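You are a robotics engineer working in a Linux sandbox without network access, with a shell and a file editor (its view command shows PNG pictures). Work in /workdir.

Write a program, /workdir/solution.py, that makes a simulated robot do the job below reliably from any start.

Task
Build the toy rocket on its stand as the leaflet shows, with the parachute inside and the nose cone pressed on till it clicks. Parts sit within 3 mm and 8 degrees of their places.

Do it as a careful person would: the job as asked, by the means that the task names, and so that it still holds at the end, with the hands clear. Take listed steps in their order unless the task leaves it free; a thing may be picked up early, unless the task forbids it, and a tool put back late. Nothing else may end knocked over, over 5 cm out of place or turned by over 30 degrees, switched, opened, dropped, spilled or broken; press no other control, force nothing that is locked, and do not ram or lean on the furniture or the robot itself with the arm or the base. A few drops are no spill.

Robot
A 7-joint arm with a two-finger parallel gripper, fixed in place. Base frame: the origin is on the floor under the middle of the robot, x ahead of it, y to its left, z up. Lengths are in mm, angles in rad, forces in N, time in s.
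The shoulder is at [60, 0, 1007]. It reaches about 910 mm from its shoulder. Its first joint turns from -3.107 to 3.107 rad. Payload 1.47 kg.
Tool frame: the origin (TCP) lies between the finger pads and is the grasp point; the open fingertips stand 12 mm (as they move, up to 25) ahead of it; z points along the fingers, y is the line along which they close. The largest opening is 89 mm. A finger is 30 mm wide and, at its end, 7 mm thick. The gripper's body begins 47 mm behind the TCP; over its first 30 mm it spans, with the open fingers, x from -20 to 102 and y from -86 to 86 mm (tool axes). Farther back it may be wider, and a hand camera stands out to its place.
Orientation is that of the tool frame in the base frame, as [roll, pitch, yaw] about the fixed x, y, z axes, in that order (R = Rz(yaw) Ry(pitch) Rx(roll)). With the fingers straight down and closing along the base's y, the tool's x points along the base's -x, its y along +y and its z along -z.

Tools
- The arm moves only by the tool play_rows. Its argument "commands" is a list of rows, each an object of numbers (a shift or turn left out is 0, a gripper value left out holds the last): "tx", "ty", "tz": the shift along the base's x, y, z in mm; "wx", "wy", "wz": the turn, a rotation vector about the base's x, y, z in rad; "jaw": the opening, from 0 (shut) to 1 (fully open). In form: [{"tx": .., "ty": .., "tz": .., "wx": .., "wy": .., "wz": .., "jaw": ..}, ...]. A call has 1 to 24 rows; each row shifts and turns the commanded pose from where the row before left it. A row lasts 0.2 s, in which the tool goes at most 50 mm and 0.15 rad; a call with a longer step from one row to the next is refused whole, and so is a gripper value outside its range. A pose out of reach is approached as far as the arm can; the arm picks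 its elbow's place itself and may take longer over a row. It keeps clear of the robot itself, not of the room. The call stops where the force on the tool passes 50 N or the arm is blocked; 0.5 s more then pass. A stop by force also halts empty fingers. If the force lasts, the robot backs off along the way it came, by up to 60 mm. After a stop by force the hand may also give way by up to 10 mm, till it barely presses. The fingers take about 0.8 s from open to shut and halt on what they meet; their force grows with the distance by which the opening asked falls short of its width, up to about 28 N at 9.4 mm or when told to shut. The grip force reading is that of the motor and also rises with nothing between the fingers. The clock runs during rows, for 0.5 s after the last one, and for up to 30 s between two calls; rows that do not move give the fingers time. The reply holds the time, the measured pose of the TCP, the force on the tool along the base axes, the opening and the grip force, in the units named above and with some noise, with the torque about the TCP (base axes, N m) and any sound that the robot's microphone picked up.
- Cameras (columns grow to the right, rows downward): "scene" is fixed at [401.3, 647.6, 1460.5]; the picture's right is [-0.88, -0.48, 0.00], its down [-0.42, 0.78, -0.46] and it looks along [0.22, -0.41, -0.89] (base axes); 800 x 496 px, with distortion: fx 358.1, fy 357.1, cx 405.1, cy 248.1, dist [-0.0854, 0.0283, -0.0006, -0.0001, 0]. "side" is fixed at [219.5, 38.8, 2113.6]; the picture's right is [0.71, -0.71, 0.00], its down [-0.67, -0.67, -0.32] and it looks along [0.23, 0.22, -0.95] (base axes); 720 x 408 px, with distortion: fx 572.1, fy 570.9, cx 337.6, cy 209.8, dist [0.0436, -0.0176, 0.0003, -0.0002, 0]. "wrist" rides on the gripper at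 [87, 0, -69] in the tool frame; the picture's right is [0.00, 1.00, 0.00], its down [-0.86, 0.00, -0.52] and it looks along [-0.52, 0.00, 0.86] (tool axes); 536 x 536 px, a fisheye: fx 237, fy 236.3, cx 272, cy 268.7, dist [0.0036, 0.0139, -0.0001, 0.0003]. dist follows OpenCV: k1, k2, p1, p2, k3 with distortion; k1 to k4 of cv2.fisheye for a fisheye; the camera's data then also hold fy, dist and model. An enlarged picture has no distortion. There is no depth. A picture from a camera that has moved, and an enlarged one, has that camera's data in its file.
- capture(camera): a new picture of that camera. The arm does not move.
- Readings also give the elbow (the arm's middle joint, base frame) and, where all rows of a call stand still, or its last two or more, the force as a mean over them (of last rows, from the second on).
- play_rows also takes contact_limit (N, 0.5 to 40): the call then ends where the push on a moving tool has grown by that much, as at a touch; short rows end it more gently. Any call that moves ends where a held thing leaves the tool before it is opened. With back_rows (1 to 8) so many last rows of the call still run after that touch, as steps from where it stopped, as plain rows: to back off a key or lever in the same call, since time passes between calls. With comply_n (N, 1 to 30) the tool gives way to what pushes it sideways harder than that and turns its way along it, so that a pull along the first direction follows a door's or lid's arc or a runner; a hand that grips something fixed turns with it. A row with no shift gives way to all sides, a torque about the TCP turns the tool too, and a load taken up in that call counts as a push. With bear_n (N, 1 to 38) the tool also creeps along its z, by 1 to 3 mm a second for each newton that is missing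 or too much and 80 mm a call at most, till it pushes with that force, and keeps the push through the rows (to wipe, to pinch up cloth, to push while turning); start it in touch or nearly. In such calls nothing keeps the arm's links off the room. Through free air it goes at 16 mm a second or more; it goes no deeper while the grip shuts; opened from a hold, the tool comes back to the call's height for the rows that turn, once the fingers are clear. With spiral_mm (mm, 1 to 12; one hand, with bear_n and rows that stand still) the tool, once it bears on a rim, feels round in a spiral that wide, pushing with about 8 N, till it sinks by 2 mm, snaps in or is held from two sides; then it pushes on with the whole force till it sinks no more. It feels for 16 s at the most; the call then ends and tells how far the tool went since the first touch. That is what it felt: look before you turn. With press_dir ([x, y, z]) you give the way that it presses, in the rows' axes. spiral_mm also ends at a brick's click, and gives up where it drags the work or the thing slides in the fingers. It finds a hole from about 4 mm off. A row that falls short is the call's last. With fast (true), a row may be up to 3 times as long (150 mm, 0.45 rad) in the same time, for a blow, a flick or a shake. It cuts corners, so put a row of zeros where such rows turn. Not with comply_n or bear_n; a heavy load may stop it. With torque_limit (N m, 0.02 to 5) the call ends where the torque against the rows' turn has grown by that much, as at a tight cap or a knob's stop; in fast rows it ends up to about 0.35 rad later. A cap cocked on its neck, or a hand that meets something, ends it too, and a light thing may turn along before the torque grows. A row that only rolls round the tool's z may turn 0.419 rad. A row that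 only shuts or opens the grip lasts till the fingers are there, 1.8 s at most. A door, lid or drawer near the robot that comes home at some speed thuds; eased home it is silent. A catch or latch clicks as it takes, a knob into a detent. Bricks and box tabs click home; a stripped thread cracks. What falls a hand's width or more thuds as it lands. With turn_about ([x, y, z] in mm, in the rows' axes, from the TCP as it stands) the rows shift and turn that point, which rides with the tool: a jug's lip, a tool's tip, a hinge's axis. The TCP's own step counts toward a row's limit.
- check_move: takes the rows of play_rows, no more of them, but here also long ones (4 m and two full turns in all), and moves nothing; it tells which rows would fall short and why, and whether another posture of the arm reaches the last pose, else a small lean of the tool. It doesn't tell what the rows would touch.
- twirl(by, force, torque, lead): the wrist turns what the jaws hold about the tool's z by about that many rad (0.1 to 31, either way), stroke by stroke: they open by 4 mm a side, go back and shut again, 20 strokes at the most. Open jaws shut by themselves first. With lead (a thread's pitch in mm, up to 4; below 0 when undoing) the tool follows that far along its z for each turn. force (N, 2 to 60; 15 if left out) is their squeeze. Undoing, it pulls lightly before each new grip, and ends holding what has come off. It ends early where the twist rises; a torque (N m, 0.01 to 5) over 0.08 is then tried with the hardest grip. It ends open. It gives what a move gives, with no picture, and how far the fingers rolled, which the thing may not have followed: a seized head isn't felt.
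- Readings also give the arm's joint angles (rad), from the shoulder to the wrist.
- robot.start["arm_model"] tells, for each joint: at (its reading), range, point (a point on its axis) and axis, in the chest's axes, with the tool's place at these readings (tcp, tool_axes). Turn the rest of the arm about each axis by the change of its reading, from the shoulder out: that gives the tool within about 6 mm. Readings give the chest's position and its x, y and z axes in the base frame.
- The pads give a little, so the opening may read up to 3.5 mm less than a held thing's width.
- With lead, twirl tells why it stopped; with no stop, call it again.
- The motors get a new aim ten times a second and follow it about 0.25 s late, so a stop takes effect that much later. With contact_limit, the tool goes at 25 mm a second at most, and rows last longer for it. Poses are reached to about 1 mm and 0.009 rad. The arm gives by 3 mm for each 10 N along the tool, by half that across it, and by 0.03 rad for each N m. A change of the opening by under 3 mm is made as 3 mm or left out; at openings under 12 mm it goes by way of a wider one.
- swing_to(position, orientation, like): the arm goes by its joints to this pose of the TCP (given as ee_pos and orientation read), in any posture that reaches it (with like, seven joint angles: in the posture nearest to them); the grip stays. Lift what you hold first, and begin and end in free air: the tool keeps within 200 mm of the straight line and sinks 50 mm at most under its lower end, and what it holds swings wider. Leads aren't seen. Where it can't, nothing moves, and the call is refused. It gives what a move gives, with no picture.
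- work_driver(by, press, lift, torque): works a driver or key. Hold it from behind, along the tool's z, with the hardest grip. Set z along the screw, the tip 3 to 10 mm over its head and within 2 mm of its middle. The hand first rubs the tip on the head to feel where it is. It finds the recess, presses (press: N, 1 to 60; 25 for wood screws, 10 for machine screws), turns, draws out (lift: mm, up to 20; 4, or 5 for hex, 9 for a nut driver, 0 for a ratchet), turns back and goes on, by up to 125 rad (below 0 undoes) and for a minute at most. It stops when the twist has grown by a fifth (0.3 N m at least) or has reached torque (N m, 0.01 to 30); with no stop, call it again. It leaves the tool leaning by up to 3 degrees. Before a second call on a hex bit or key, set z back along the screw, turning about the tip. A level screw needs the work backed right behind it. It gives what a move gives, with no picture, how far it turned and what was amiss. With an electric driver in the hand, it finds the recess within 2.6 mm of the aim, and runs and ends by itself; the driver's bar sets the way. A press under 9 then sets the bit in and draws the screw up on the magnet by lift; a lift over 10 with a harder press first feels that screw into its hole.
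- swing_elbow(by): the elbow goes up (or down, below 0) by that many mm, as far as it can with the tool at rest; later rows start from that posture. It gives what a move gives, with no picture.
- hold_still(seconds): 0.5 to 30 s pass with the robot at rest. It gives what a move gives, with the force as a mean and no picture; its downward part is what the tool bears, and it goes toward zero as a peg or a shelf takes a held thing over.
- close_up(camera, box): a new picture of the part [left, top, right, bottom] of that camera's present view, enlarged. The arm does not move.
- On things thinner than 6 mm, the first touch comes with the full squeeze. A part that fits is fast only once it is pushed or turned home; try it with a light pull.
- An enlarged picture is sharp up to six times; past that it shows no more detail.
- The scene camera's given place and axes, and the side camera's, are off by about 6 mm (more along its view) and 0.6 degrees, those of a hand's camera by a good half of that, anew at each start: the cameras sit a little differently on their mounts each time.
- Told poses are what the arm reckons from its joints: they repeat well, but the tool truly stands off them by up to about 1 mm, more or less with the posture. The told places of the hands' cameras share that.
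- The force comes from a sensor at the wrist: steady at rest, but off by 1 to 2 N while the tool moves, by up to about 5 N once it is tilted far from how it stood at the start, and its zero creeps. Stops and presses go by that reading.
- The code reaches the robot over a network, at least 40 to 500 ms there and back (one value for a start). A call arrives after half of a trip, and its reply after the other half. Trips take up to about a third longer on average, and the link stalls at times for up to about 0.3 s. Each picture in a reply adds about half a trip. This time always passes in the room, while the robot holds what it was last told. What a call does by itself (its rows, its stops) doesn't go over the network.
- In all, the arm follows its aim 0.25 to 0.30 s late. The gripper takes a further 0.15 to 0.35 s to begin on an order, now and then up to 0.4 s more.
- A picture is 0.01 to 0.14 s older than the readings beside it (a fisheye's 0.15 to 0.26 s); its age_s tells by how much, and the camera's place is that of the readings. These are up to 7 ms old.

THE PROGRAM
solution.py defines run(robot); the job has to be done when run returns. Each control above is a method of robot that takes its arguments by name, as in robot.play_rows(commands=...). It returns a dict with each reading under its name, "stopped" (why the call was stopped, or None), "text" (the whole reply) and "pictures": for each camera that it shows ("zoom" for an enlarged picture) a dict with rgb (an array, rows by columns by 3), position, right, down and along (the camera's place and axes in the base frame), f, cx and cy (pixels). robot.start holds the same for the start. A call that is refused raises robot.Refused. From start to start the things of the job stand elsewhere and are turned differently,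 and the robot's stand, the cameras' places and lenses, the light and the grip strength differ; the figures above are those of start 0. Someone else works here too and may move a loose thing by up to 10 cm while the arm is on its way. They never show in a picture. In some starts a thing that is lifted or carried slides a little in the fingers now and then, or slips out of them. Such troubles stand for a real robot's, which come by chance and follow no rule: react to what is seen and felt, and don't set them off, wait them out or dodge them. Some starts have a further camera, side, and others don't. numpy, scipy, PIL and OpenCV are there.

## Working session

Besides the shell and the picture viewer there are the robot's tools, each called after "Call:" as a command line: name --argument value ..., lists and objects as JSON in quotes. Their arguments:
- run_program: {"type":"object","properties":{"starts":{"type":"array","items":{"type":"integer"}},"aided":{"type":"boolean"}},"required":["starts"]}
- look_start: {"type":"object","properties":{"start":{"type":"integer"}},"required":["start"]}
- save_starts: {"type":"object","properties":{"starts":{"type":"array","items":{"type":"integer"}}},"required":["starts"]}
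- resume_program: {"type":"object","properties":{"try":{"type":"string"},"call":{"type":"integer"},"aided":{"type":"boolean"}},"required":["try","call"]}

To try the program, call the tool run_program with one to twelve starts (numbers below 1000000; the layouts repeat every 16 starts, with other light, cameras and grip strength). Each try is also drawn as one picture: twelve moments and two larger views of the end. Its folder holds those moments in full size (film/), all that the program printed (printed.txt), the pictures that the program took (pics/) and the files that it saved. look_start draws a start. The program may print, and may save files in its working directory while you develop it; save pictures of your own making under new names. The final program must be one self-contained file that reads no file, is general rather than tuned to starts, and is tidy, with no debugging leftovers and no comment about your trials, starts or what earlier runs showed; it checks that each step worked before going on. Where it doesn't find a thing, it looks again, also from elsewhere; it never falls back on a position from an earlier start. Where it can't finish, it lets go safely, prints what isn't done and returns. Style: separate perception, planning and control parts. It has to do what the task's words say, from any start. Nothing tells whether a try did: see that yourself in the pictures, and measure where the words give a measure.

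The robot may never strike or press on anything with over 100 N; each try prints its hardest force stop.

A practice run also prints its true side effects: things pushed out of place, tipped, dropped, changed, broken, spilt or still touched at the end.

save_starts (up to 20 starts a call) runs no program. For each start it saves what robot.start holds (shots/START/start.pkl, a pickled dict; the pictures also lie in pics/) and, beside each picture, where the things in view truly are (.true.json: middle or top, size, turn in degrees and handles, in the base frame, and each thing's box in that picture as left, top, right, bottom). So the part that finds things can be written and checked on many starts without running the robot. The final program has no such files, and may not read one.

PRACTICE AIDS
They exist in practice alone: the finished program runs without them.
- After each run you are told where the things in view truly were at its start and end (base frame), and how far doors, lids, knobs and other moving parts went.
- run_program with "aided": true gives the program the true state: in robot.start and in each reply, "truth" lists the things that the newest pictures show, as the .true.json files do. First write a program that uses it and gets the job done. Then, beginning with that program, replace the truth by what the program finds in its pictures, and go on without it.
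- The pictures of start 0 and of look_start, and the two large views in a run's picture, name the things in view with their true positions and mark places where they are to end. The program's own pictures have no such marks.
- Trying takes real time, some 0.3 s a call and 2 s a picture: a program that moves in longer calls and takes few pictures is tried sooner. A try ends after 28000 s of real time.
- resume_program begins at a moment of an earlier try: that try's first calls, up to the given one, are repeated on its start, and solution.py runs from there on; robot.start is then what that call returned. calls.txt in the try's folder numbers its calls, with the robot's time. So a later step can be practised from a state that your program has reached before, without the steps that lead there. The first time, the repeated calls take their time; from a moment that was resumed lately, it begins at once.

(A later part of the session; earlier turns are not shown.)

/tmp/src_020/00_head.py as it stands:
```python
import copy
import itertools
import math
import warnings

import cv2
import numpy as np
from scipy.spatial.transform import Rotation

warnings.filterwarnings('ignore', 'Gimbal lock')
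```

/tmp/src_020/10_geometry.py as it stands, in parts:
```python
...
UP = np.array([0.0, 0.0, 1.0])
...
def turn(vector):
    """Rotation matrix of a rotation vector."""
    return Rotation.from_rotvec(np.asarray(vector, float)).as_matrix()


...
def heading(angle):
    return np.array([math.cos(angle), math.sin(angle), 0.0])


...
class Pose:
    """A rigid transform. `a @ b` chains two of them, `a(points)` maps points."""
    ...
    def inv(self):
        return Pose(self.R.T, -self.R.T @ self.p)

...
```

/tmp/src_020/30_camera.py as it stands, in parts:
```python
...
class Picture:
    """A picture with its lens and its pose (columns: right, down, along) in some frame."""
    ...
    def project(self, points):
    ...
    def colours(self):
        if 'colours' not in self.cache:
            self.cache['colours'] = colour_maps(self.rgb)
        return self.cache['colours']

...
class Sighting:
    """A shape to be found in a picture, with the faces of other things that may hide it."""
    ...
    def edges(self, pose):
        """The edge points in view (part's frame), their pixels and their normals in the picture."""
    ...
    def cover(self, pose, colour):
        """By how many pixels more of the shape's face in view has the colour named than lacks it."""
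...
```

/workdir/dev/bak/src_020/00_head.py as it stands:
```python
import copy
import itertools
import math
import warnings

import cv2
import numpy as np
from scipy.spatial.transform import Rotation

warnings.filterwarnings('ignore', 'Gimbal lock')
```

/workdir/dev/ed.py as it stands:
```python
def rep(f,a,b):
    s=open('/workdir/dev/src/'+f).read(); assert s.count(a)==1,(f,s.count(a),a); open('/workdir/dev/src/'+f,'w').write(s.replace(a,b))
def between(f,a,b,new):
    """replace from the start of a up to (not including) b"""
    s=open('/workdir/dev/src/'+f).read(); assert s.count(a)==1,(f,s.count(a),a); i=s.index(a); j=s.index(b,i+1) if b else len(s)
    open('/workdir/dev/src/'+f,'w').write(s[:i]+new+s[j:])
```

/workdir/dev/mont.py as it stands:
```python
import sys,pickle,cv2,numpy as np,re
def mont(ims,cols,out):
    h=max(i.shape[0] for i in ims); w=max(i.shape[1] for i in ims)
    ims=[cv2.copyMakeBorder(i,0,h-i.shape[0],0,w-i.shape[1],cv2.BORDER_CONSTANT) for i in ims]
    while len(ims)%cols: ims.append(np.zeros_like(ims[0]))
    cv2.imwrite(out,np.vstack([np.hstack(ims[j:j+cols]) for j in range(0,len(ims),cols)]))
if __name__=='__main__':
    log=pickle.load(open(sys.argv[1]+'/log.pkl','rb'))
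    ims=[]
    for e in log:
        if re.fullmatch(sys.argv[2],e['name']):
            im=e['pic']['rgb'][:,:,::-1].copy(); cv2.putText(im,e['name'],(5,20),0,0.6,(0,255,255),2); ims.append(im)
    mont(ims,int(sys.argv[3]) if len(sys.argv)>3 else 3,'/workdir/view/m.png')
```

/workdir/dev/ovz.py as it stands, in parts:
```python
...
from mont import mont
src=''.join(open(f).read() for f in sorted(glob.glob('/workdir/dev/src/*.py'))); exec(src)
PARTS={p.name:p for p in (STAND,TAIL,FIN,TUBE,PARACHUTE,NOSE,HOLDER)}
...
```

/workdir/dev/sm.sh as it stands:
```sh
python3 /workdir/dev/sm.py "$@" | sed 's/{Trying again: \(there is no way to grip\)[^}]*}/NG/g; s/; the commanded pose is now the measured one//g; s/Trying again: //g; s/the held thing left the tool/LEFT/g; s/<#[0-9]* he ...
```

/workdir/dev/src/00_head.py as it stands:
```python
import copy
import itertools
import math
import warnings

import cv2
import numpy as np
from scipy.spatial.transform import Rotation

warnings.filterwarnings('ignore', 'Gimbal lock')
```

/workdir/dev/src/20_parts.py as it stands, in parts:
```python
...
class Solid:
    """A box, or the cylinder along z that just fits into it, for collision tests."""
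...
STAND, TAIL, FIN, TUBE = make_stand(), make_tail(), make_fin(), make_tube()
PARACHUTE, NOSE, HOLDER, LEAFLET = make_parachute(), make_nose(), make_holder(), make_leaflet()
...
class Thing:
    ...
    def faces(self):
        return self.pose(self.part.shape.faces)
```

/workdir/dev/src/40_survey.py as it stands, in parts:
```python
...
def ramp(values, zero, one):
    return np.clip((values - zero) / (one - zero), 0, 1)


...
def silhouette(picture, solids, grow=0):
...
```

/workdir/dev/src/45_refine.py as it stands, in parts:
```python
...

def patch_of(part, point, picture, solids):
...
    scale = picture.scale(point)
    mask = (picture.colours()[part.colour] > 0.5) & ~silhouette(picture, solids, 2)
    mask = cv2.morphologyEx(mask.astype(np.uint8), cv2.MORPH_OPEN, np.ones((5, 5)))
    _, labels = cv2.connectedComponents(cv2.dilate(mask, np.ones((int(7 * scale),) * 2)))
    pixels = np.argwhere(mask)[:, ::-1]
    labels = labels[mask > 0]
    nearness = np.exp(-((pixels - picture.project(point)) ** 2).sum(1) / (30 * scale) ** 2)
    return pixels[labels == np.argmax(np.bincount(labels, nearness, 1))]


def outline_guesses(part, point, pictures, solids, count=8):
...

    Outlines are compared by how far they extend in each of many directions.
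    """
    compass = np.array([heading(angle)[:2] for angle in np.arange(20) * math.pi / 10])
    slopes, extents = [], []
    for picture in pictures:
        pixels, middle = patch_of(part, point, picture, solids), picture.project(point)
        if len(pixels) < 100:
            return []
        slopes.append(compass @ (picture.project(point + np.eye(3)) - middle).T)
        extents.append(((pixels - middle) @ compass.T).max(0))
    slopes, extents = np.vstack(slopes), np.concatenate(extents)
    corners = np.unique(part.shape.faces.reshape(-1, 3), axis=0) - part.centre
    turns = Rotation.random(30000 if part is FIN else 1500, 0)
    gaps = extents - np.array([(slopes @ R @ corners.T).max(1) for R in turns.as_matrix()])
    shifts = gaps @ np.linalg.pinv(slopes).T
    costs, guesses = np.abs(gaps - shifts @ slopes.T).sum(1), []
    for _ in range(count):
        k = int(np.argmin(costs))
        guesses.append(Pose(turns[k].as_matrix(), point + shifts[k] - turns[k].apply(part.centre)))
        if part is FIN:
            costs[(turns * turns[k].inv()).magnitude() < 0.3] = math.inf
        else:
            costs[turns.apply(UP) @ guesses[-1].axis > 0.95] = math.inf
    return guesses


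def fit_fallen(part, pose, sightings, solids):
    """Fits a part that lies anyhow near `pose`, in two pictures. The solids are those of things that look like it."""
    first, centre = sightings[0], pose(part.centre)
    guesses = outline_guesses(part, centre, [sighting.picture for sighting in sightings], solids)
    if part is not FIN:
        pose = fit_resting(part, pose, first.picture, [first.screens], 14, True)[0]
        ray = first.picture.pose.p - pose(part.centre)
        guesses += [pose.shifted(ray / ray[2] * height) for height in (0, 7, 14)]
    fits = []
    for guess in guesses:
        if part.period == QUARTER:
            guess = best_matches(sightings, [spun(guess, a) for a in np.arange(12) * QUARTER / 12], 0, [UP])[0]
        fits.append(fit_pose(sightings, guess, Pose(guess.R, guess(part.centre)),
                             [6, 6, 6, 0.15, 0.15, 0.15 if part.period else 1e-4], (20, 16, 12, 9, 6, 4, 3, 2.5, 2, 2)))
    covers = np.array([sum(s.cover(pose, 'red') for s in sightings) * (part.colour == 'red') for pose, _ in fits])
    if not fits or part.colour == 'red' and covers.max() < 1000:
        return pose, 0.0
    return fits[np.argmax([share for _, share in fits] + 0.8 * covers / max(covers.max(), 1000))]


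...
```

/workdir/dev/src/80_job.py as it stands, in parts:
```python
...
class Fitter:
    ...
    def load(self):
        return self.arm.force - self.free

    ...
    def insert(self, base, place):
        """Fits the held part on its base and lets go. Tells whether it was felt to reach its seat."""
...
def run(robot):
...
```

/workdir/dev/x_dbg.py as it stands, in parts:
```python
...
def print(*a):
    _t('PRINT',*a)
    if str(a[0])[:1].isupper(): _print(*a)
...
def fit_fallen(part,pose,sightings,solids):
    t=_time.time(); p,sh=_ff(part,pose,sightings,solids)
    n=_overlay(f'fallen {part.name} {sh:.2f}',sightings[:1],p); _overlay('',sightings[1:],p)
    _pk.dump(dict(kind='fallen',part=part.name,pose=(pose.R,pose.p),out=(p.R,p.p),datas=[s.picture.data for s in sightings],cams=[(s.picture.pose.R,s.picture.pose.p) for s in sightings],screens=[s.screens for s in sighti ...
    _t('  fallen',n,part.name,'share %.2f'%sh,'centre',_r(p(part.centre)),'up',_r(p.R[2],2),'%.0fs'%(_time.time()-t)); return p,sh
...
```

Call:
run_program --starts '[1,2]'

```text
start 1: the program ran to its end; ended at 743 s after 513 calls; force stops 0; side effects: none; picture: runs/021_start1/film.png
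truly, at the start (base frame, mm): rocket stand middle [426.0, 325.0, 768.0], turned -51.0 degrees; tail section middle [332.0, 397.0, 776.0], turned 64.0 degrees; rocket fin middle [538.0, 145.0, 778.0], turned -49.0 degrees; rocket fin middle [587.0, 187.0, 778.0], turned -49.0 degrees; rocket fin middle [594.0, 82.0, 778.0], turned -49.0 degrees; rocket fin middle [642.0, 124.0, 778.0], turned -49.0 degrees; body tube middle [342.0, 571.0, 787.0], turned 151.0 degrees; rolled parachute middle [226.0, 427.0, 771.0], turned 74.0 degrees; nose cone middle [245.0, 522.0, 759.0], turned -64.0 degrees; fin holder middle [589.0, 136.0, 752.0], turned -49.0 degrees
truly, at the end (base frame, mm): rocket stand middle [426.0, 325.0, 768.0], turned -51.0 degrees; tail section middle [426.0, 325.0, 802.0], turned 39.0 degrees; rocket fin middle [454.0, 348.0, 795.0], turned 40.0 degrees; rocket fin middle [398.0, 301.0, 795.0], turned -141.0 degrees; rocket fin middle [403.0, 353.0, 795.0], turned 129.0 degrees; rocket fin middle [449.0, 297.0, 795.0], turned -51.0 degrees; body tube middle [342.0, 571.0, 787.0], turned 151.0 degrees; rolled parachute middle [226.0, 427.0, 771.0], turned 74.0 degrees; nose cone middle [245.0, 522.0, 759.0], turned -64.0 degrees; leaflet middle [626.0, 458.0, 873.0], turned -59.0 degrees; fin holder middle [588.0, 135.0, 752.0], turned -49.0 degrees
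Trying again: the fin slipped out of the fingers
Trying again: the fin slipped out of the fingers
Trying again: the fin slipped out of the fingers
Trying again: the fin slipped out of the fingers
Trying again: the fin is not where it was

start 2: the program ran to its end; ended at 1116 s after 678 calls; force stops 0; side effects: none; picture: runs/021_start2/film.png
truly, at the start (base frame, mm): rocket stand middle [443.0, 303.0, 768.0], turned 43.0 degrees; tail section middle [256.0, 251.0, 776.0], turned 65.0 degrees; rocket fin middle [614.0, 217.0, 778.0], turned -17.0 degrees; rocket fin middle [633.0, 279.0, 778.0], turned -17.0 degrees; rocket fin middle [694.0, 192.0, 778.0], turned -17.0 degrees; rocket fin middle [713.0, 253.0, 778.0], turned -17.0 degrees; body tube middle [328.0, 528.0, 787.0], turned -157.0 degrees; rolled parachute middle [299.0, 461.0, 771.0], turned -3.0 degrees; nose cone middle [216.0, 375.0, 759.0], turned -51.0 degrees
truly, at the end (base frame, mm): rocket stand middle [443.0, 304.0, 768.0], turned 43.0 degrees; tail section middle [442.0, 304.0, 802.0], turned 42.0 degrees; rocket fin middle [466.0, 276.0, 795.0], turned -48.0 degrees; rocket fin middle [470.0, 328.0, 796.0], turned 42.0 degrees; rocket fin middle [418.0, 331.0, 795.0], turned 132.0 degrees; rocket fin middle [416.0, 279.0, 795.0], turned -138.0 degrees; body tube middle [328.0, 528.0, 787.0], turned -157.0 degrees; rolled parachute middle [299.0, 461.0, 771.0], turned -3.0 degrees; nose cone middle [216.0, 375.0, 759.0], turned -51.0 degrees; fin holder middle [663.0, 235.0, 752.0], turned -18.0 degrees; leaflet middle [702.0, 516.0, 873.0], turned -48.0 degrees
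Trying again: the fin slipped out of the fingers
Trying again: the fin slipped out of the fingers
Trying again: the fin slipped out of the fingers
Trying again: the fin slipped out of the fingers
Trying again: the fingers did not close on the fin
Trying again: the fingers did not close on the fin
Trying again: the fin has slid in the fingers
Trying again: the fin did not go into its slot
```

```bash
cd /workdir && W=2500 bash dev/sm.sh 021; grep -E "touch|jaw|held|\[0.0\]" runs/021_start1/trace.txt | sed 's/ q \[[^]]*\]//' | cut -c1-150 | sed -n 8,48p
```

```text
021_start1 | tail: L0.3 F7/1 h0.1 | fin: <#56 heard: thud> {the fin SLIP} | fin: {locate fin} FALLEN o020 0.75 z742 [-0.02,-1.0,0.02] <#79 heard: thud> {the fin SLIP} | fin: {locate fin} FALLEN o026 0.46 z777 [-0.04,0.1,0.99] FALLEN o031 0.66 z769 [0.1,0.0,1.0] <#113 heard: thud> {the fin SLIP} | fin: {locate fin} FALLEN o037 0.88 z756 [-0.05,-1.0,0.02] FIT o039 fin 0.60 <#136 heard: thud> {the fin SLIP} | fin: {locate fin} FALLEN o043 0.88 z744 [-0.05,-1.0,0.01] n10 L-0.6 F9/5 h-0.5 | fin: GE51 20/90 r591 {put_down} HELD o055 0.77 [-1.2, 0.0, 2.1] [0.0, -0.0, -0.0] GE48 58/32 r608 {put_down} n6 L-0.5 F5/3 h0.5 | fin: GE48 57/32 r551 {put_down} HELD o074 0.90 [-1.9, -0.0, 2.4] [-0.0, 0.03, -0.0] n10 L-2.0 F7/3 h-0.0 PL-1.9 F13/3 h1.1 | fin: GE51 3/90 r480 {put_down} HELD o083 0.94 [-0.4, -0.1, 2.2] [-0.0, 0.0, 0.0] GE48 58/32 r608 FIT o086 fin 0.00 {the fin is not where it was} | fin: FIT o088 fin 0.00 {locate fin} FALLEN o090 0.74 z745 [-0.05,-1.0,0.0] GE48 58/32 r660 {put_down} HELD o093 0.79 [0.2, 0.2, 0.7] [0.01, -0.04, -0.0] HELD o097 0.91 [-1.4, -0.0, 2.0] [0.0, 0.02, -0.0] n14 L-3.2 F10/2 h-0.1 PL-1.5 F9/1 h0.4
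021_start2 | tail: L0.1 F9/4 h-0.4 | fin: <#59 heard: thud> {the fin SLIP} | fin: {locate fin} FALLEN o020 0.96 z743 [-0.05,-1.0,0.0] {the fin SLIP} | fin: {locate fin} FALLEN o026 0.54 z769 [1.0,0.03,-0.01] {locate fin} FALLEN o029 0.45 z787 [0.92,-0.02,0.39] <#119 heard: thud> {the fin SLIP} | fin: {locate fin} FALLEN o038 0.93 z751 [-0.38,0.92,-0.01] {locate fin} FALLEN o041 0.43 z786 [0.94,-0.06,0.33] FALLEN o046 0.00 z766 [0.0,0.0,1.0] GE51 31/90 r802 {put_down} HELD o051 0.89 [-1.2, -0.0, 1.6] [-0.0, 0.0, -0.0] {locate fin} FALLEN o055 0.43 z787 [0.92,-0.02,0.38] FALLEN o060 0.00 z766 [0.0,0.0,1.0] GE48 58/32 r601 {put_down} HELD o065 0.81 [0.4, 0.1, 0.9] [0.01, -0.05, -0.0] {locate fin} FALLEN o069 0.94 z755 [-0.05,-1.0,0.01] n6 L0.3 F8/3 h0.2 | fin: GE48 57/32 r649 {put_down} <#317 heard: thud> {the fin SLIP} | fin: {locate fin} FALLEN o088 0.94 z744 [-0.04,1.0,0.0] GE51 3/90 r561 {put_down} HELD o091 0.97 [-0.6, 0.0, 2.0] [0.0, 0.01, -0.0] GE48 58/32 r559 {put_down} HELD o095 0.82 [0.1, -0.0, 0.6] [-0.01, -0.04, 0.0] n6 L-0.8 F6/1 h-0.4 | fin: GE48 22/90 r525 <#439 stopped in row 1: LEFT> {the fingers did not close on the fin} | fin: FIT o107 fin 0.33 {locate fin} FALLEN o109 0.92 z744 [-0.06,1.0,0.02] GE48 3/90 r544 {the fingers did not close on the fin} | fin: HELD o115 0.82 [-2.4, 0.0, 2.4] [0.0, 0.06, -0.0] {the fin has slid in the fingers} | fin: HELD o116 0.96 [0.0, 0.0, 1.5] [0.0, -0.03, -0.0] {the fin did not go into its slot} | fin: n32 L0.5 F8/2 h-1.4 | fin: FIT o124 fin 0.27 {locate fin} FALLEN o126 0.91 z743 [-0.05,1.0,0.02] GE51 3/90 r562 FIT o128 fin 0.68 {put_down} HELD o129 0.88 [-1.8, 0.0, 1.8] [-0.0, 0.01, 0.0] GE48 58/32 r475 {put_down} HELD o133 0.85 [0.0, -0.1, 0.5] [-0.01, -0.03, 0.0] n6 L0.3 F6/1 h-0.3
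#109 t152 play_rows 1 [0.0, 0.0, 0.0]  [0.0] -> [599.4, 73.1, 792.8] F [-0.3, 0.0, -0.0] w 2.7 | 
#114 t159 play_rows 1 [0.0, 0.0, 0.0]  [0.0] -> [571.9, 113.6, 913.5] F [-0.4, -0.2, -0.1] w 0.0 | 
#132 t185 play_rows 1 [0.0, 0.0, 0.0]  [0.0] -> [535.4, 146.2, 792.0] F [-0.4, 0.2, -0.0] w 2.7 | 
#137 t193 play_rows 1 [0.0, 0.0, 0.0]  [0.0] -> [509.1, 188.9, 912.8] F [-0.3, 0.0, -0.3] w 0.0 | 
#158 t220 play_rows 1 [0.0, 0.0, 0.0]  [0.0] -> [509.0, 257.5, 781.3] F [-0.4, -0.0, -0.1] w 2.7 | 
  held o048 fin share 0.81 slid [-0.47, -0.04, -0.61] turn [-0.001, -0.015, 0.0]
  held o049 fin share 0.78 slid [-0.37, -0.04, 0.44] turn [-0.001, 0.009, -0.0]
PRINT   touch [567.9 275.9 767.3] [-0.   0.  -0.1]
PRINT   touch [568.  275.8 766.3] [ 0.1  0.  -0.1]
PRINT   touch [568.  275.8 766.3] [ 0.2 -0.  -0.1]
PRINT   touch [567.9 276.  765.3] [0.3 0.1 0.3]
PRINT   touch [567.9 276.1 765.2] [-0.1  0.2  2.1]
#206 t286 play_rows 1 [0.0, 0.0, 0.0]  [0.0] -> [568.5, 275.8, 766.7] F [-0.3, -0.5, 4.4] w 51.3 | 
  held o055 fin share 0.77 slid [-1.19, 0.04, 2.08] turn [0.004, -0.003, -0.005]
PRINT   touch [ 657.  -113.7  769. ] [ 0.1  0.1 -0.1]
PRINT   touch [ 657.2 -113.5  767.8] [0.  0.2 0. ]
PRINT   touch [ 657.2 -113.5  767.8] [-0.   0.2  0.1]
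PRINT   touch [ 656.9 -113.5  767. ] [0.  0.1 0.1]
PRINT   touch [ 657.2 -113.6  766.7] [0.3 0.1 1.5]
PRINT   touch [658.5 -98.6 767. ] [ 0.   0.1 -0.1]
PRINT   touch [658.4 -98.6 767.1] [ 0.   0.2 -0.1]
PRINT   touch [658.6 -98.7 766.2] [-0.   0.2 -0.2]
PRINT   touch [658.6 -98.8 766.1] [-0.2  0.1  1.7]
#236 t332 play_rows 1 [0.0, 0.0, 0.0]  [0.0] -> [658.4, -98.0, 766.4] F [-0.4, 1.1, 3.3] w 47.5 | 
  held o059 fin share 0.84 slid [0.29, 0.17, 0.08] turn [0.008, -0.021, -0.006]
PRINT   touch [663.7 -76.8 769.4] [-0.  -0.2 -0. ]
PRINT   touch [663.5 -76.9 768.3] [-0.2 -0.1  0.2]
PRINT   touch [663.5 -76.8 768.3] [-0.2 -0.1  0.3]
PRINT   touch [663.7 -76.8 768.1] [-0.2 -0.1  2.1]
#260 t368 play_rows 1 [0.0, 0.0, 0.0]  [0.0] -> [649.3, -97.9, 780.1] F [-0.5, 0.1, -0.2] w 2.7 | 
  held o063 fin share 0.79 slid [0.0, -0.03, 0.12] turn [0.0, 0.011, -0.0]
  held o064 fin share 0.81 slid [-0.44, -0.01, 0.76] turn [0.0, 0.011, -0.0]
PRINT   touch [588.7 158.9 782.9] [-0. -0. -0.]
PRINT   touch [588.6 159.  781.8] [-0.2 -0.   0. ]
PRINT   touch [588.7 158.8 780.8] [-0.1  0.   0.1]
PRINT   touch [588.6 159.  779.8] [-0.2  0.1  0.1]
PRINT   touch [588.6 159.1 778.8] [-0.2  0.2  0.2]
PRINT   touch [588.5 158.9 778.2] [-0.3  0.2  0.6]
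PRINT   touch [588.5 159.  778.1] [-1.1 -0.1  2.6]
#302 t433 play_rows 1 [0.0, 0.0, 0.0]  [0.0] -> [589.1, 160.0, 778.6] F [-0.2, 0.2, 2.7] w 47.5 | 
  held o070 fin share 0.88 slid [-0.39, 0.03, 0.87] turn [-0.001, -0.01, -0.0]
```

```bash
cd /workdir/dev && cat > ov.py <<'EOF'
import sys,cv2,glob
from mont import mont
ims=[]; run=None
for a in sys.argv[1:]:
    if '_' in a: run=a; continue
    im=cv2.imread(f'/workdir/runs/{run}/o{int(a):03d}.jpg'); im=cv2.resize(im,(400,400),interpolation=cv2.INTER_AREA) if len(sys.argv)>8 else im
    cv2.putText(im,f'{run[-2:]}:{a}',(5,im.shape[0]-8),0,0.5,(255,255,255),1); ims.append(im)
mont(ims,min(3,len(ims)) if len(sys.argv)<=8 else 4,'/workdir/view/m.png')
EOF
python3 ov.py 021_start1 26 27 31 32 55 59 86 90 021_start2 26 27 29 30 46 55 107 124; sed -n '/#43[0-9] /,/#47[0-9] /p' ../runs/021_start2/trace.txt | grep -vE "^>> travel|view|search" | sed 's/ q \[[^]]*\]//; s/play_rows//' | cut -c1-150 | head -40
```

```text
#431 t712  1 [-0.3, 0.4, 0.3]   -> [528.8, 281.3, 793.3] F [-0.7, -0.2, -1.0] w 56.5 | 
#432 t714  6 [-7.7, 2.5, -18.4] {'contact_limit': 6}  -> [521.8, 283.7, 775.4] F [0.2, -0.4, -1.2] w 56.5 | 
#433 t715  3 [-0.4, 0.1, 0.4]   -> [521.7, 283.6, 775.4] F [0.1, -0.3, -1.1] w 56.5 | 
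#434 t716 hold_stil 0 [0.0, 0.0, 0.0] {'seconds': 0.5}  -> [521.7, 283.7, 775.4] F [0.1, -0.3, -1.1] w 56.5 | 
#435 t718  3 [0.0, 0.0, -0.8]   -> [520.5, 284.1, 775.4] F [-0.2, -0.4, -0.9] w 56.5 | 
PRINT   touch [520.5 284.1 775.4] [-0.2 -0.   0.2]
#436 t719  3 [0.0, 0.0, -0.8]   -> [520.7, 284.1, 774.4] F [-0.3, -0.2, -0.9] w 56.5 | 
PRINT   touch [520.7 284.1 774.4] [-0.4  0.1  0.3]
#437 t720  3 [0.0, 0.0, -0.8]   -> [520.6, 284.1, 773.0] F [-0.5, -0.4, -1.1] w 56.5 | 
PRINT   touch [520.6 284.1 773. ] [-0.6 -0.1 -0. ]
#438 t722  3 [0.0, 0.0, -0.8]   -> [520.7, 284.1, 772.6] F [-0.7, -0.3, 0.2] w 56.5 | 
PRINT   touch [520.7 284.1 772.6] [-0.8  0.   1.3]
#439 t724  1 [0.0, 0.0, 0.0]  [0.0] -> [520.7, 283.4, 771.6] F [-1.9, -0.3, 3.4] w 0.0 | stopped in row 1: the held thing left the tool; the commanded
#440 t725  1 [0.0, 0.0, 0.0]  [np.float64(0.6362612612612613)] -> [521.0, 283.4, 772.9] F [-0.5, 0.4, 1.0] w 56.7 | 
PRINT Trying again: the fingers did not close on the fin
#441 t727  5 [10.7, -3.4, 27.8]   -> [531.5, 279.6, 799.9] F [-0.4, 0.0, -0.6] w 56.5 | 
>> advance fin tail section
>> fetch fin tail section
>> inspect fin
#442 t729  1 [0.0, 0.0, 0.0]  [1.0] -> [531.3, 279.7, 799.8] F [-0.4, 0.0, -0.6] w 88.8 | 
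#443 t731  5 [-0.0, -0.0, 50.0]   -> [531.9, 279.6, 850.4] F [-0.1, 0.1, -0.9] w 88.8 | 
#444 t733 swing_to 0 [0.0, 0.0, 0.0]   -> [427.0, 223.4, 889.8] F [-0.1, 0.1, -0.9] w 88.8 | 
  fit o107 fin share 0.33 at [509.1, 291.3, 760.8] yaw -14.9 axis [-0.262, -0.965, -0.012] moved [14.5, -11.8, 0.0]
>> locate fin
>> study fin
#448 t736  6 [-6.8, 53.8, 0.0]   -> [420.6, 277.0, 889.8] F [-0.4, -0.1, -0.7] w 88.8 | 
#450 t739 swing_to 0 [0.0, 0.0, 0.0]   -> [484.9, 161.6, 890.1] F [-0.7, 0.3, -1.1] w 88.8 | 
  fallen o109 fin share 0.92 centre [535.1, 266.0, 743.6] up [-0.06, 1.0, 0.02] 1s
  grip fin E48 3/90 r544
>> pick fin
#452 t745  1 [0.0, 0.0, 0.0]  [np.float64(0.6362612612612613)] -> [484.9, 161.5, 890.1] F [-0.7, 0.2, -0.9] w 56.7 | 
#453 t747 swing_to 0 [0.0, 0.0, 0.0]   -> [543.3, 287.9, 837.8] F [-0.4, -0.1, -0.8] w 56.7 | 
#454 t749  6 [0.0, -0.0, -50.0]   -> [543.6, 288.0, 787.7] F [-0.2, 0.2, -0.8] w 56.7 | 
  fit o111 fin share 0.99 at [518.6, 296.7, 745.4] yaw -15.0 axis [-0.258, -0.966, -0.002] moved [-0.4, -0.2, 1.3]
#456 t750  1 [-0.5, -0.1, 1.4]   -> [543.4, 288.0, 789.3] F [-0.4, 0.0, -1.1] w 56.7 | 
#457 t752  6 [-1.1, 0.3, -21.9] {'contact_limit': 6}  -> [542.1, 288.1, 767.3] F [-0.3, 0.1, -0.9] w 56.7 | 
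#458 t754 hold_stil 0 [0.0, 0.0, 0.0] {'seconds': 0.5}  -> [542.2, 288.2, 767.6] F [-0.2, 0.1, -0.8] w 56.7 | 
#459 t755  3 [0.0, 0.0, -0.8]   -> [542.1, 288.2, 766.1] F [-0.3, 0.1, -0.9] w 56.7 | 
PRINT   touch [542.1 288.2 766.1] [-0.1 -0.  -0.1]
#460 t756  3 [0.0, 0.0, -0.8]   -> [542.1, 288.2, 766.1] F [-0.3, 0.1, -0.9] w 56.7 | 
```

View /workdir/view/m.png

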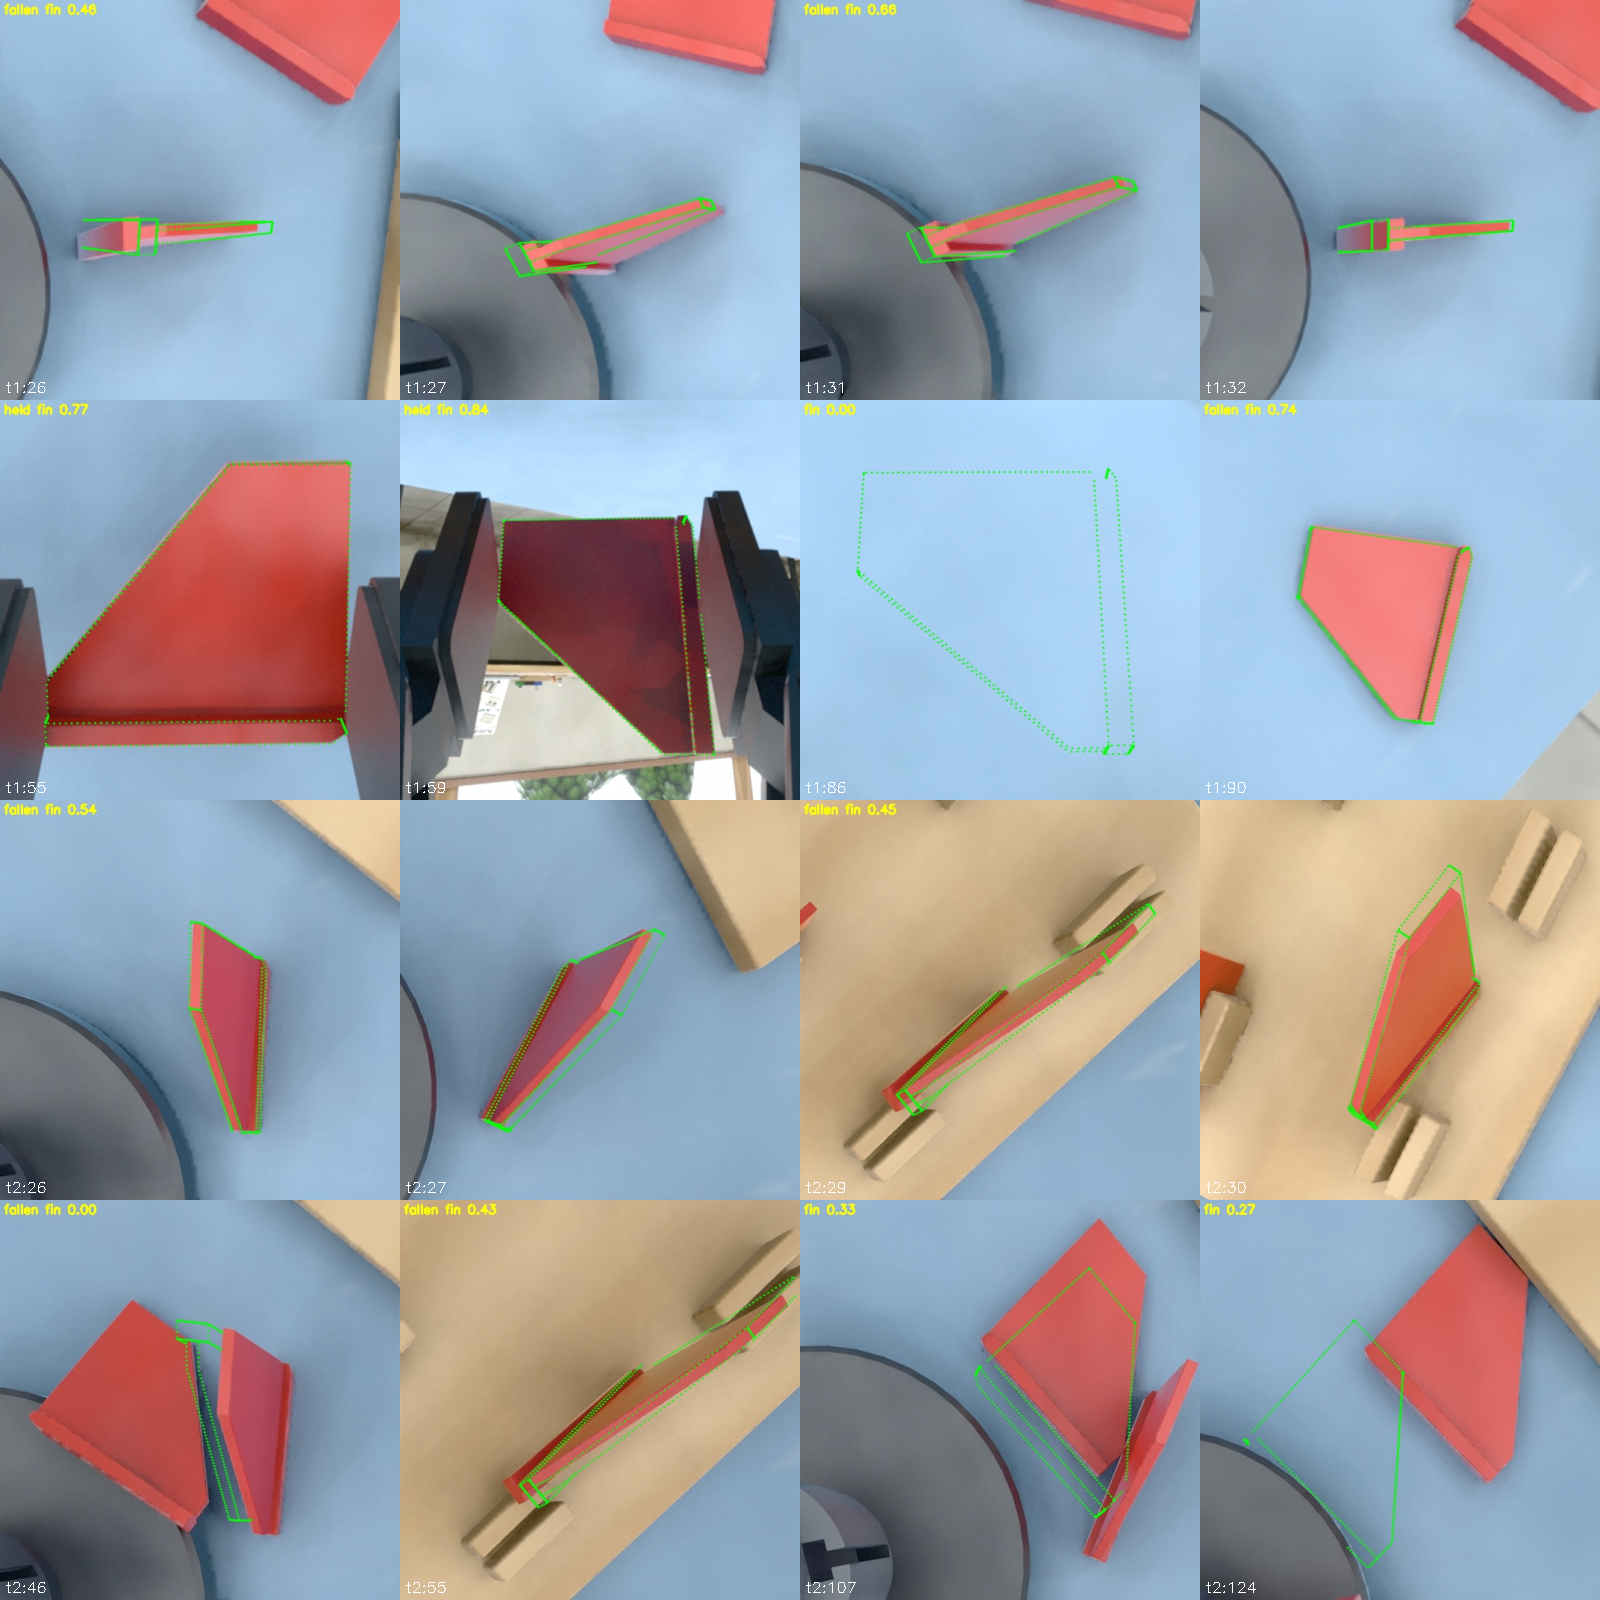

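```bash
cd /workdir/dev && sed -n '/#460 /,/#492 /p' ../runs/021_start2/trace.txt | grep -vE "^>> travel|view|search" | sed 's/ q \[[^]]*\]//; s/play_rows//' | cut -c1-150 | head -24; cat > fal.py <<'EOF'
import sys,cv2,glob,pickle,time,numpy as np
from mont import mont
src=''.join(open(f).read() for f in sorted(glob.glob('/workdir/dev/src/*.py'))); exec(src)
PARTS={p.name:p for p in (STAND,TAIL,FIN,TUBE,PARACHUTE,NOSE,HOLDER)}
def cases(pats):
    for pat in pats:
        run,_,n=pat.partition(':')
        for f in sorted(glob.glob(f'/workdir/runs/{run}/o{int(n):03d}.pkl' if n else f'/workdir/runs/{run}*/o*.pkl')):
            d=pickle.load(open(f,'rb'))
            if d['kind']!='fallen': continue
            d['P']=PARTS[d['part']]; d['S']=[Sighting(d['P'].shape,Picture(a,Pose(*c)),[s]) for a,c,s in zip(d['datas'],d['cams'],d['screens'])]
            d['sol']=[Solid(*s[0],turned=s[1],pose=Pose(s[2],s[3])) for s in d['solids']]; d['name']=f.split('/')[-2].replace('_start','/')+':'+f[-7:-4]
            yield d
def draw(s,pose,tag,size=390,img=None):
    im=s.picture.rgb[:,:,::-1].copy() if img is None else img
    for u in s.edges(pose)[1]: cv2.circle(im,(int(u[0]*8),int(u[1]*8)),7,(0,255,0),-1,cv2.LINE_AA,3)
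    im=cv2.resize(im,(size,size),interpolation=cv2.INTER_AREA); cv2.putText(im,tag,(4,16),0,0.5,(0,0,0),2); return im
if __name__=='__main__':
    ims=[]
    for d in cases(sys.argv[1:]):
        t=time.time(); p,sh=fit_fallen(d['P'],Pose(*d['pose']),d['S'],d['sol'])
        print(d['name'],d['part'][:4],'%.2f'%sh,p(d['P'].centre).round(1),p.R[2].round(2),'%.0fs'%(time.time()-t))
        ims+=[draw(s,p,d['name']+' %.2f'%sh) for s in d['S']]
    mont(ims[:16],4,'/workdir/view/m.png')
EOF
cat > /tmp/t1.py <<'EOF'
import sys; sys.path.insert(0,'/workdir/dev')
from fal import *
ims=[]
for d in cases(['021_start1:26','021_start2:26','021_start2:29','021_start2:38']):
    for s in d['S']:
        c=s.picture.colours(); 
        smooth = cv2.GaussianBlur(s.picture.rgb.astype(np.float32), (0, 0), 0.8) + 4
        r,g,b=np.log(smooth).transpose(2,0,1)
        ims.append(cv2.resize(s.picture.rgb[:,:,::-1],(390,390))); ims.append(cv2.resize((np.dstack([c['red']*0+ramp(r-g-0.6*(g-b),0,0.3),c['red'],c['red']])*255).astype(np.uint8),(390,390)))
mont(ims,4,'/workdir/view/m.png')
EOF
python3 /tmp/t1.py
```

```text
#460 t756  3 [0.0, 0.0, -0.8]   -> [542.1, 288.2, 766.1] F [-0.3, 0.1, -0.9] w 56.7 | 
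PRINT   touch [542.1 288.2 766.1] [-0.1  0.  -0.1]
#461 t758  3 [0.0, 0.0, -0.8]   -> [542.4, 288.1, 765.6] F [-0.2, -0.0, -0.0] w 56.7 | 
PRINT   touch [542.4 288.1 765.6] [-0.  -0.1  0.8]
#462 t759  3 [0.0, 0.0, -0.8]   -> [542.5, 288.1, 765.5] F [-0.3, -0.2, 1.6] w 57.1 | 
PRINT   touch [542.5 288.1 765.5] [-0.  -0.3  2.4]
#463 t762  1 [0.0, 0.0, 0.0]  [0.0] -> [544.2, 289.9, 769.6] F [-1.8, -0.0, 6.9] w 4.4 | 
#464 t764  1 [0.0, 0.0, 0.0]  [np.float64(0.6362612612612613)] -> [544.5, 289.7, 769.5] F [-0.3, -0.0, -0.2] w 56.5 | 
PRINT Trying again: the fingers did not close on the fin
#465 t765  4 [1.4, -0.4, 30.0]   -> [543.3, 288.4, 794.1] F [-0.3, 0.2, -0.8] w 56.5 | 
>> advance fin tail section
>> fetch fin tail section
>> inspect fin
#466 t767  1 [0.0, 0.0, 0.0]  [1.0] -> [543.4, 288.4, 794.1] F [-0.3, 0.1, -0.7] w 88.8 | 
#467 t769  5 [0.0, 0.0, 50.0]   -> [543.5, 288.2, 844.1] F [-0.2, -0.1, -0.6] w 88.8 | 
#468 t771 swing_to 0 [0.0, 0.0, 0.0]   -> [425.9, 194.7, 889.7] F [-0.6, 0.2, -1.0] w 88.8 | 
  fit o113 fin share 0.93 at [536.4, 237.0, 745.5] yaw -165.5 axis [-0.998, -0.05, -0.024] moved [1.5, -8.1, -0.0]
  grip fin S 13/78 r508
>> pick fin
#471 t774  1 [0.0, 0.0, 0.0]  [0.2804054054054054] -> [426.1, 194.6, 889.5] F [-0.4, 0.0, -0.8] w 24.4 | 
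#472 t778 swing_to 0 [0.0, 0.0, 0.0]   -> [488.9, 234.5, 846.6] F [-0.3, 0.0, -0.5] w 24.4 | 
#473 t780  6 [0.0, 0.0, -25.0]   -> [488.4, 234.3, 820.9] F [-0.5, 0.2, -0.6] w 24.4 | 
  fit o114 fin share 0.81 at [534.1, 236.7, 745.4] yaw -165.7 axis [-0.998, -0.051, -0.025] moved [-2.3, -0.3, -0.1]
#475 t781  1 [-2.3, -0.3, -0.1]   -> [486.4, 233.9, 821.6] F [-0.5, 0.3, -0.7] w 24.4 | 
```

View /workdir/view/m.png

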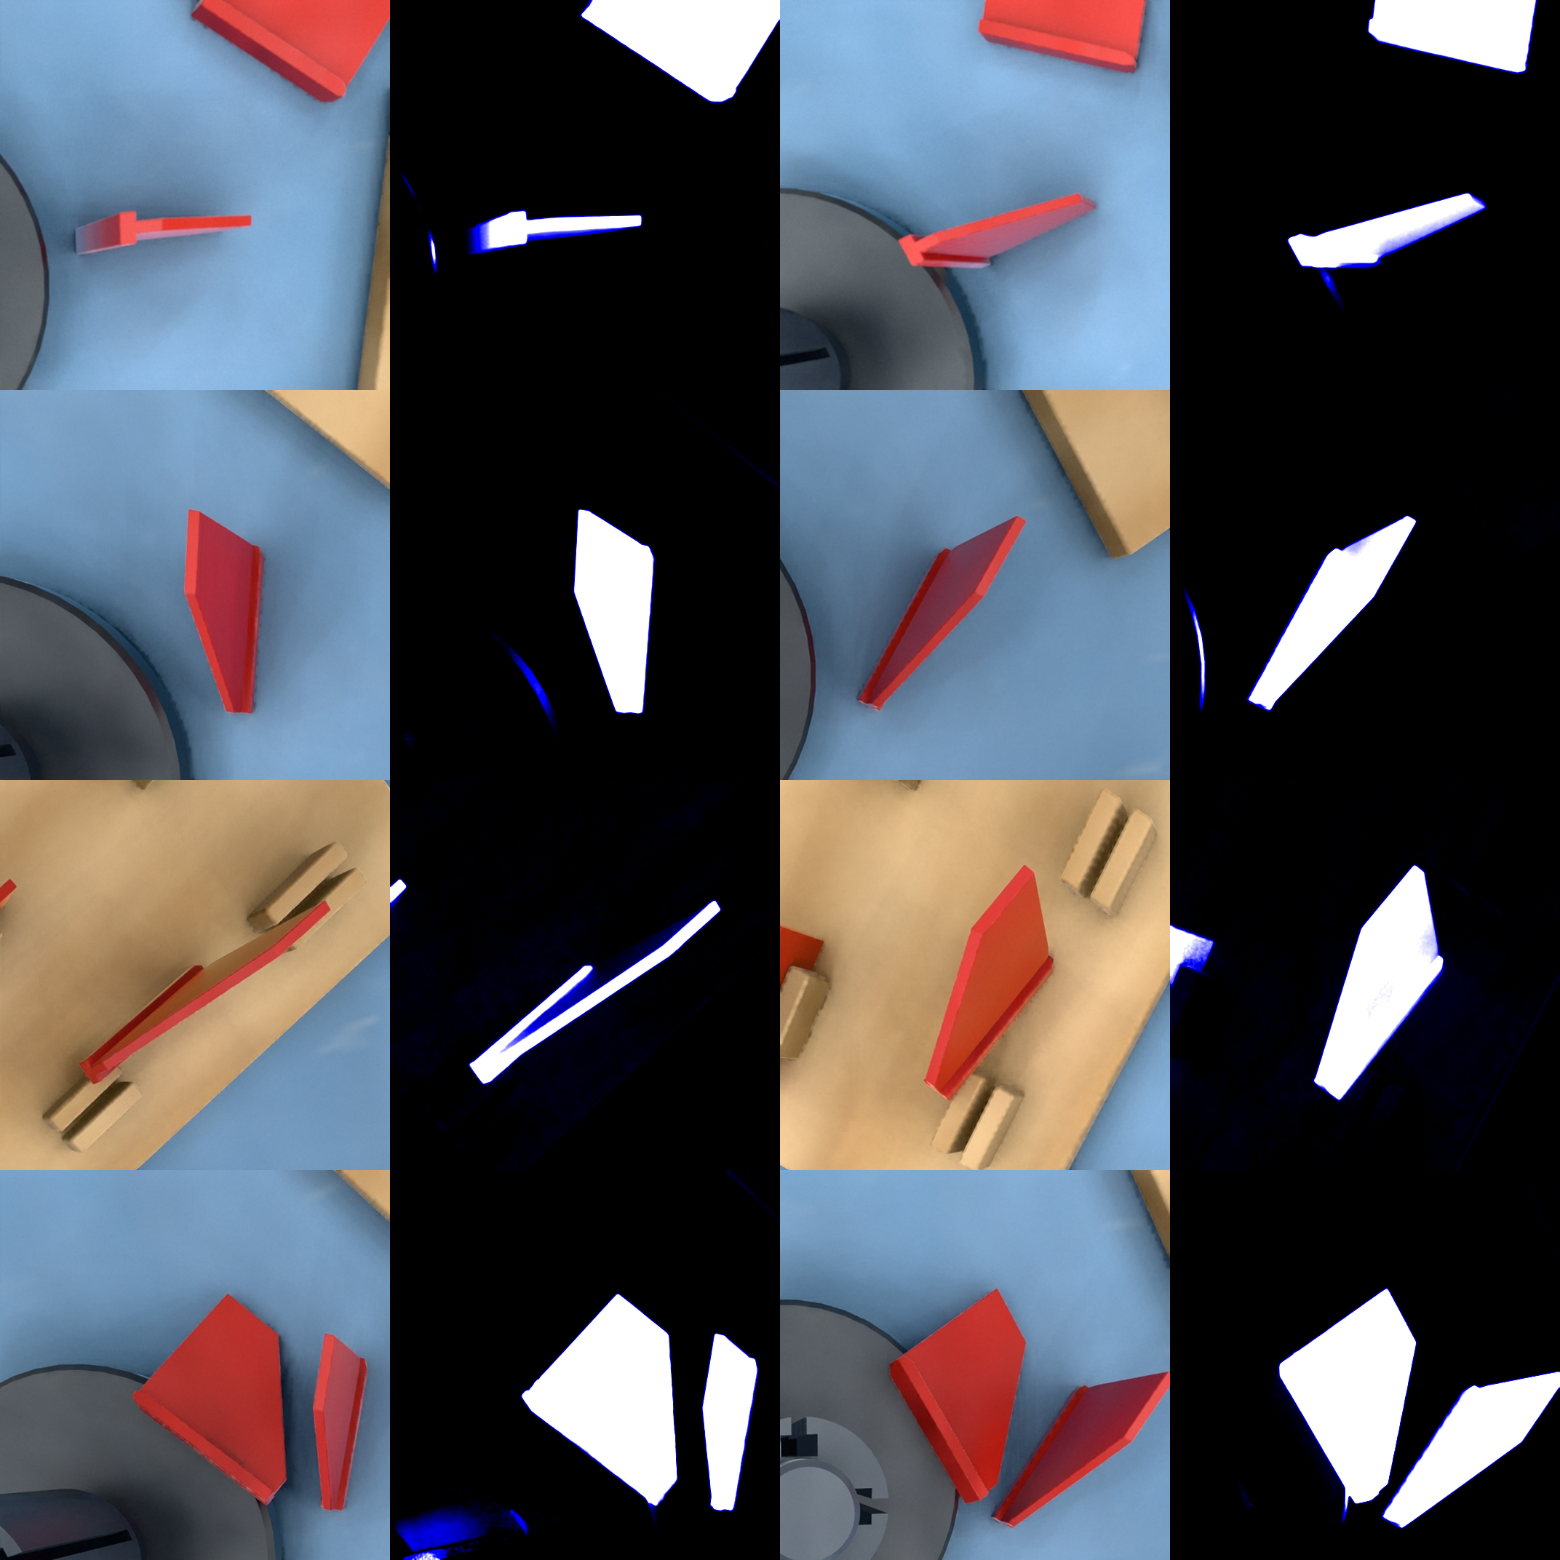

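```bash
cd /workdir/dev && cat > /tmp/e7.py <<'EOF'
import sys; sys.path.insert(0,'/workdir/dev')
from ed import *
rep('00_head.py',"from scipy.spatial","from scipy.optimize import least_squares\nfrom scipy.spatial")
between('45_refine.py',"def patch_of(","def fit_fallen(",'''def patch_of(part, point, picture, solids):
    """The pixels of the patch of the part's colour around a point, leaving out what the solids cover."""
    scale = picture.scale(point)
    mask = (picture.colours()[part.colour] > 0.2) & ~silhouette(picture, solids, 2)
    _, labels, stats, _ = cv2.connectedComponentsWithStats(cv2.morphologyEx(mask.astype(np.uint8), cv2.MORPH_OPEN, np.ones((5, 5))))
    mask = (labels > 0) & (stats[labels, cv2.CC_STAT_AREA] > 40 * scale ** 2)
    _, labels = cv2.connectedComponents(cv2.dilate(mask.astype(np.uint8), np.ones((int(4 * scale),) * 2)))
    pixels, labels = np.argwhere(mask)[:, ::-1], labels[mask]
    nearness = np.exp(-((pixels - picture.project(point)) ** 2).sum(1) / (30 * scale) ** 2)
    return pixels[labels == np.argmax(np.bincount(labels, nearness, 1))]


def outline_guesses(part, point, pictures, solids, count=12):
    """Poses, turned in all different ways, whose outlines match the part's patches in the pictures.

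    Outlines are compared by how far they extend in each of many directions.
    """
    patches = [patch_of(part, point, picture, solids) for picture in pictures]
    if min(map(len, patches)) < 100:
        return []
    compass = np.array([heading(angle)[:2] for angle in np.arange(24) * math.pi / 12]).T
    corners = np.unique(part.shape.faces.reshape(-1, 3), axis=0) - part.centre
    wanted = np.concatenate([(patch @ compass).max(0) for patch in patches])

    def extents(points):
        return np.concatenate([(picture.project(points) @ compass).max(-2) for picture in pictures], -1)

    def misfit(change, rotation, centre):
        return np.r_[extents(corners @ (turn(change[3:]) @ rotation).T + centre + change[:3]) - wanted, change[3:]]

    slopes = extents((point + np.eye(3))[:, None]) - extents(point[None])
    turns = Rotation.random(20000 if part is FIN else 1000, 0)
    gaps = wanted - extents(corners @ turns.inv().as_matrix() + point)
    shifts = gaps @ np.linalg.pinv(slopes)
    costs, guesses = np.abs(gaps - shifts @ slopes).sum(1), []
    for _ in range(count):
        k = int(np.argmin(costs))
        rotation, centre = turns[k].as_matrix(), point + shifts[k]
        change = least_squares(misfit, np.zeros(6), loss='cauchy', f_scale=4, x_scale=[1, 1, 1, 0.04, 0.04, 0.04],
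                               max_nfev=25, args=(rotation, centre)).x
        guesses.append(Pose(turn(change[3:]) @ rotation, centre + change[:3]) @ Pose(None, -part.centre))
        near = (turns * turns[k].inv()).magnitude() < 0.3 if part is FIN else turns.apply(UP) @ rotation[:, 2] > 0.95
        costs[near] = math.inf
    return guesses


''')
rep('45_refine.py',"(20, 16, 12, 9, 6, 4, 3, 2.5, 2, 2)))","(12, 9, 6, 4, 3, 2.5, 2, 2)))")
EOF
python3 /tmp/e7.py; python3 fal.py 021
```

```text
021/1:020 fin 0.75 [581.  278.5 742. ] [-0.02 -1.    0.02] 2s
021/1:026 fin 0.95 [499.8 265.6 767.2] [-0.01 -0.    1.  ] 1s
021/1:031 fin 0.93 [499.9 265.6 767.3] [-0.  0.  1.] 1s
021/1:037 fin 0.88 [588.  157.5 755.6] [-0.05 -1.    0.01] 1s
021/1:043 fin 0.88 [476.8 238.7 744.2] [-0.05 -1.    0.01] 1s
021/1:090 fin 0.74 [ 700.2 -161.   744.6] [-0.06 -1.    0.01] 1s
021/2:020 fin 0.96 [820.1 257.6 743.3] [-0.05 -1.    0.  ] 1s
021/2:026 fin 0.89 [509.8 240.1 764.9] [ 1.    0.   -0.01] 1s
021/2:029 fin 0.91 [649.7 211.9 782.5] [ 0.95 -0.01  0.32] 1s
021/2:038 fin 0.94 [508.7 271.9 751.4] [-0.39  0.92 -0.01] 1s
021/2:041 fin 0.89 [650.1 211.3 781.4] [ 0.95 -0.01  0.32] 1s
021/2:046 fin 0.00 [510.  247.  765.6] [0. 0. 1.] 0s
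021/2:055 fin 0.89 [650.  211.7 782.6] [ 0.95 -0.01  0.32] 1s
021/2:060 fin 0.00 [506.  243.  765.6] [0. 0. 1.] 0s
021/2:069 fin 0.94 [662.4 240.2 755.4] [-0.05 -1.    0.01] 1s
021/2:088 fin 0.94 [613.6  93.9 743.9] [-0.04  1.    0.  ] 1s
021/2:109 fin 0.93 [535.1 266.  743.6] [-0.06  1.    0.01] 1s
021/2:126 fin 0.91 [557.7 260.7 743.2] [-0.05  1.    0.02] 1s
```

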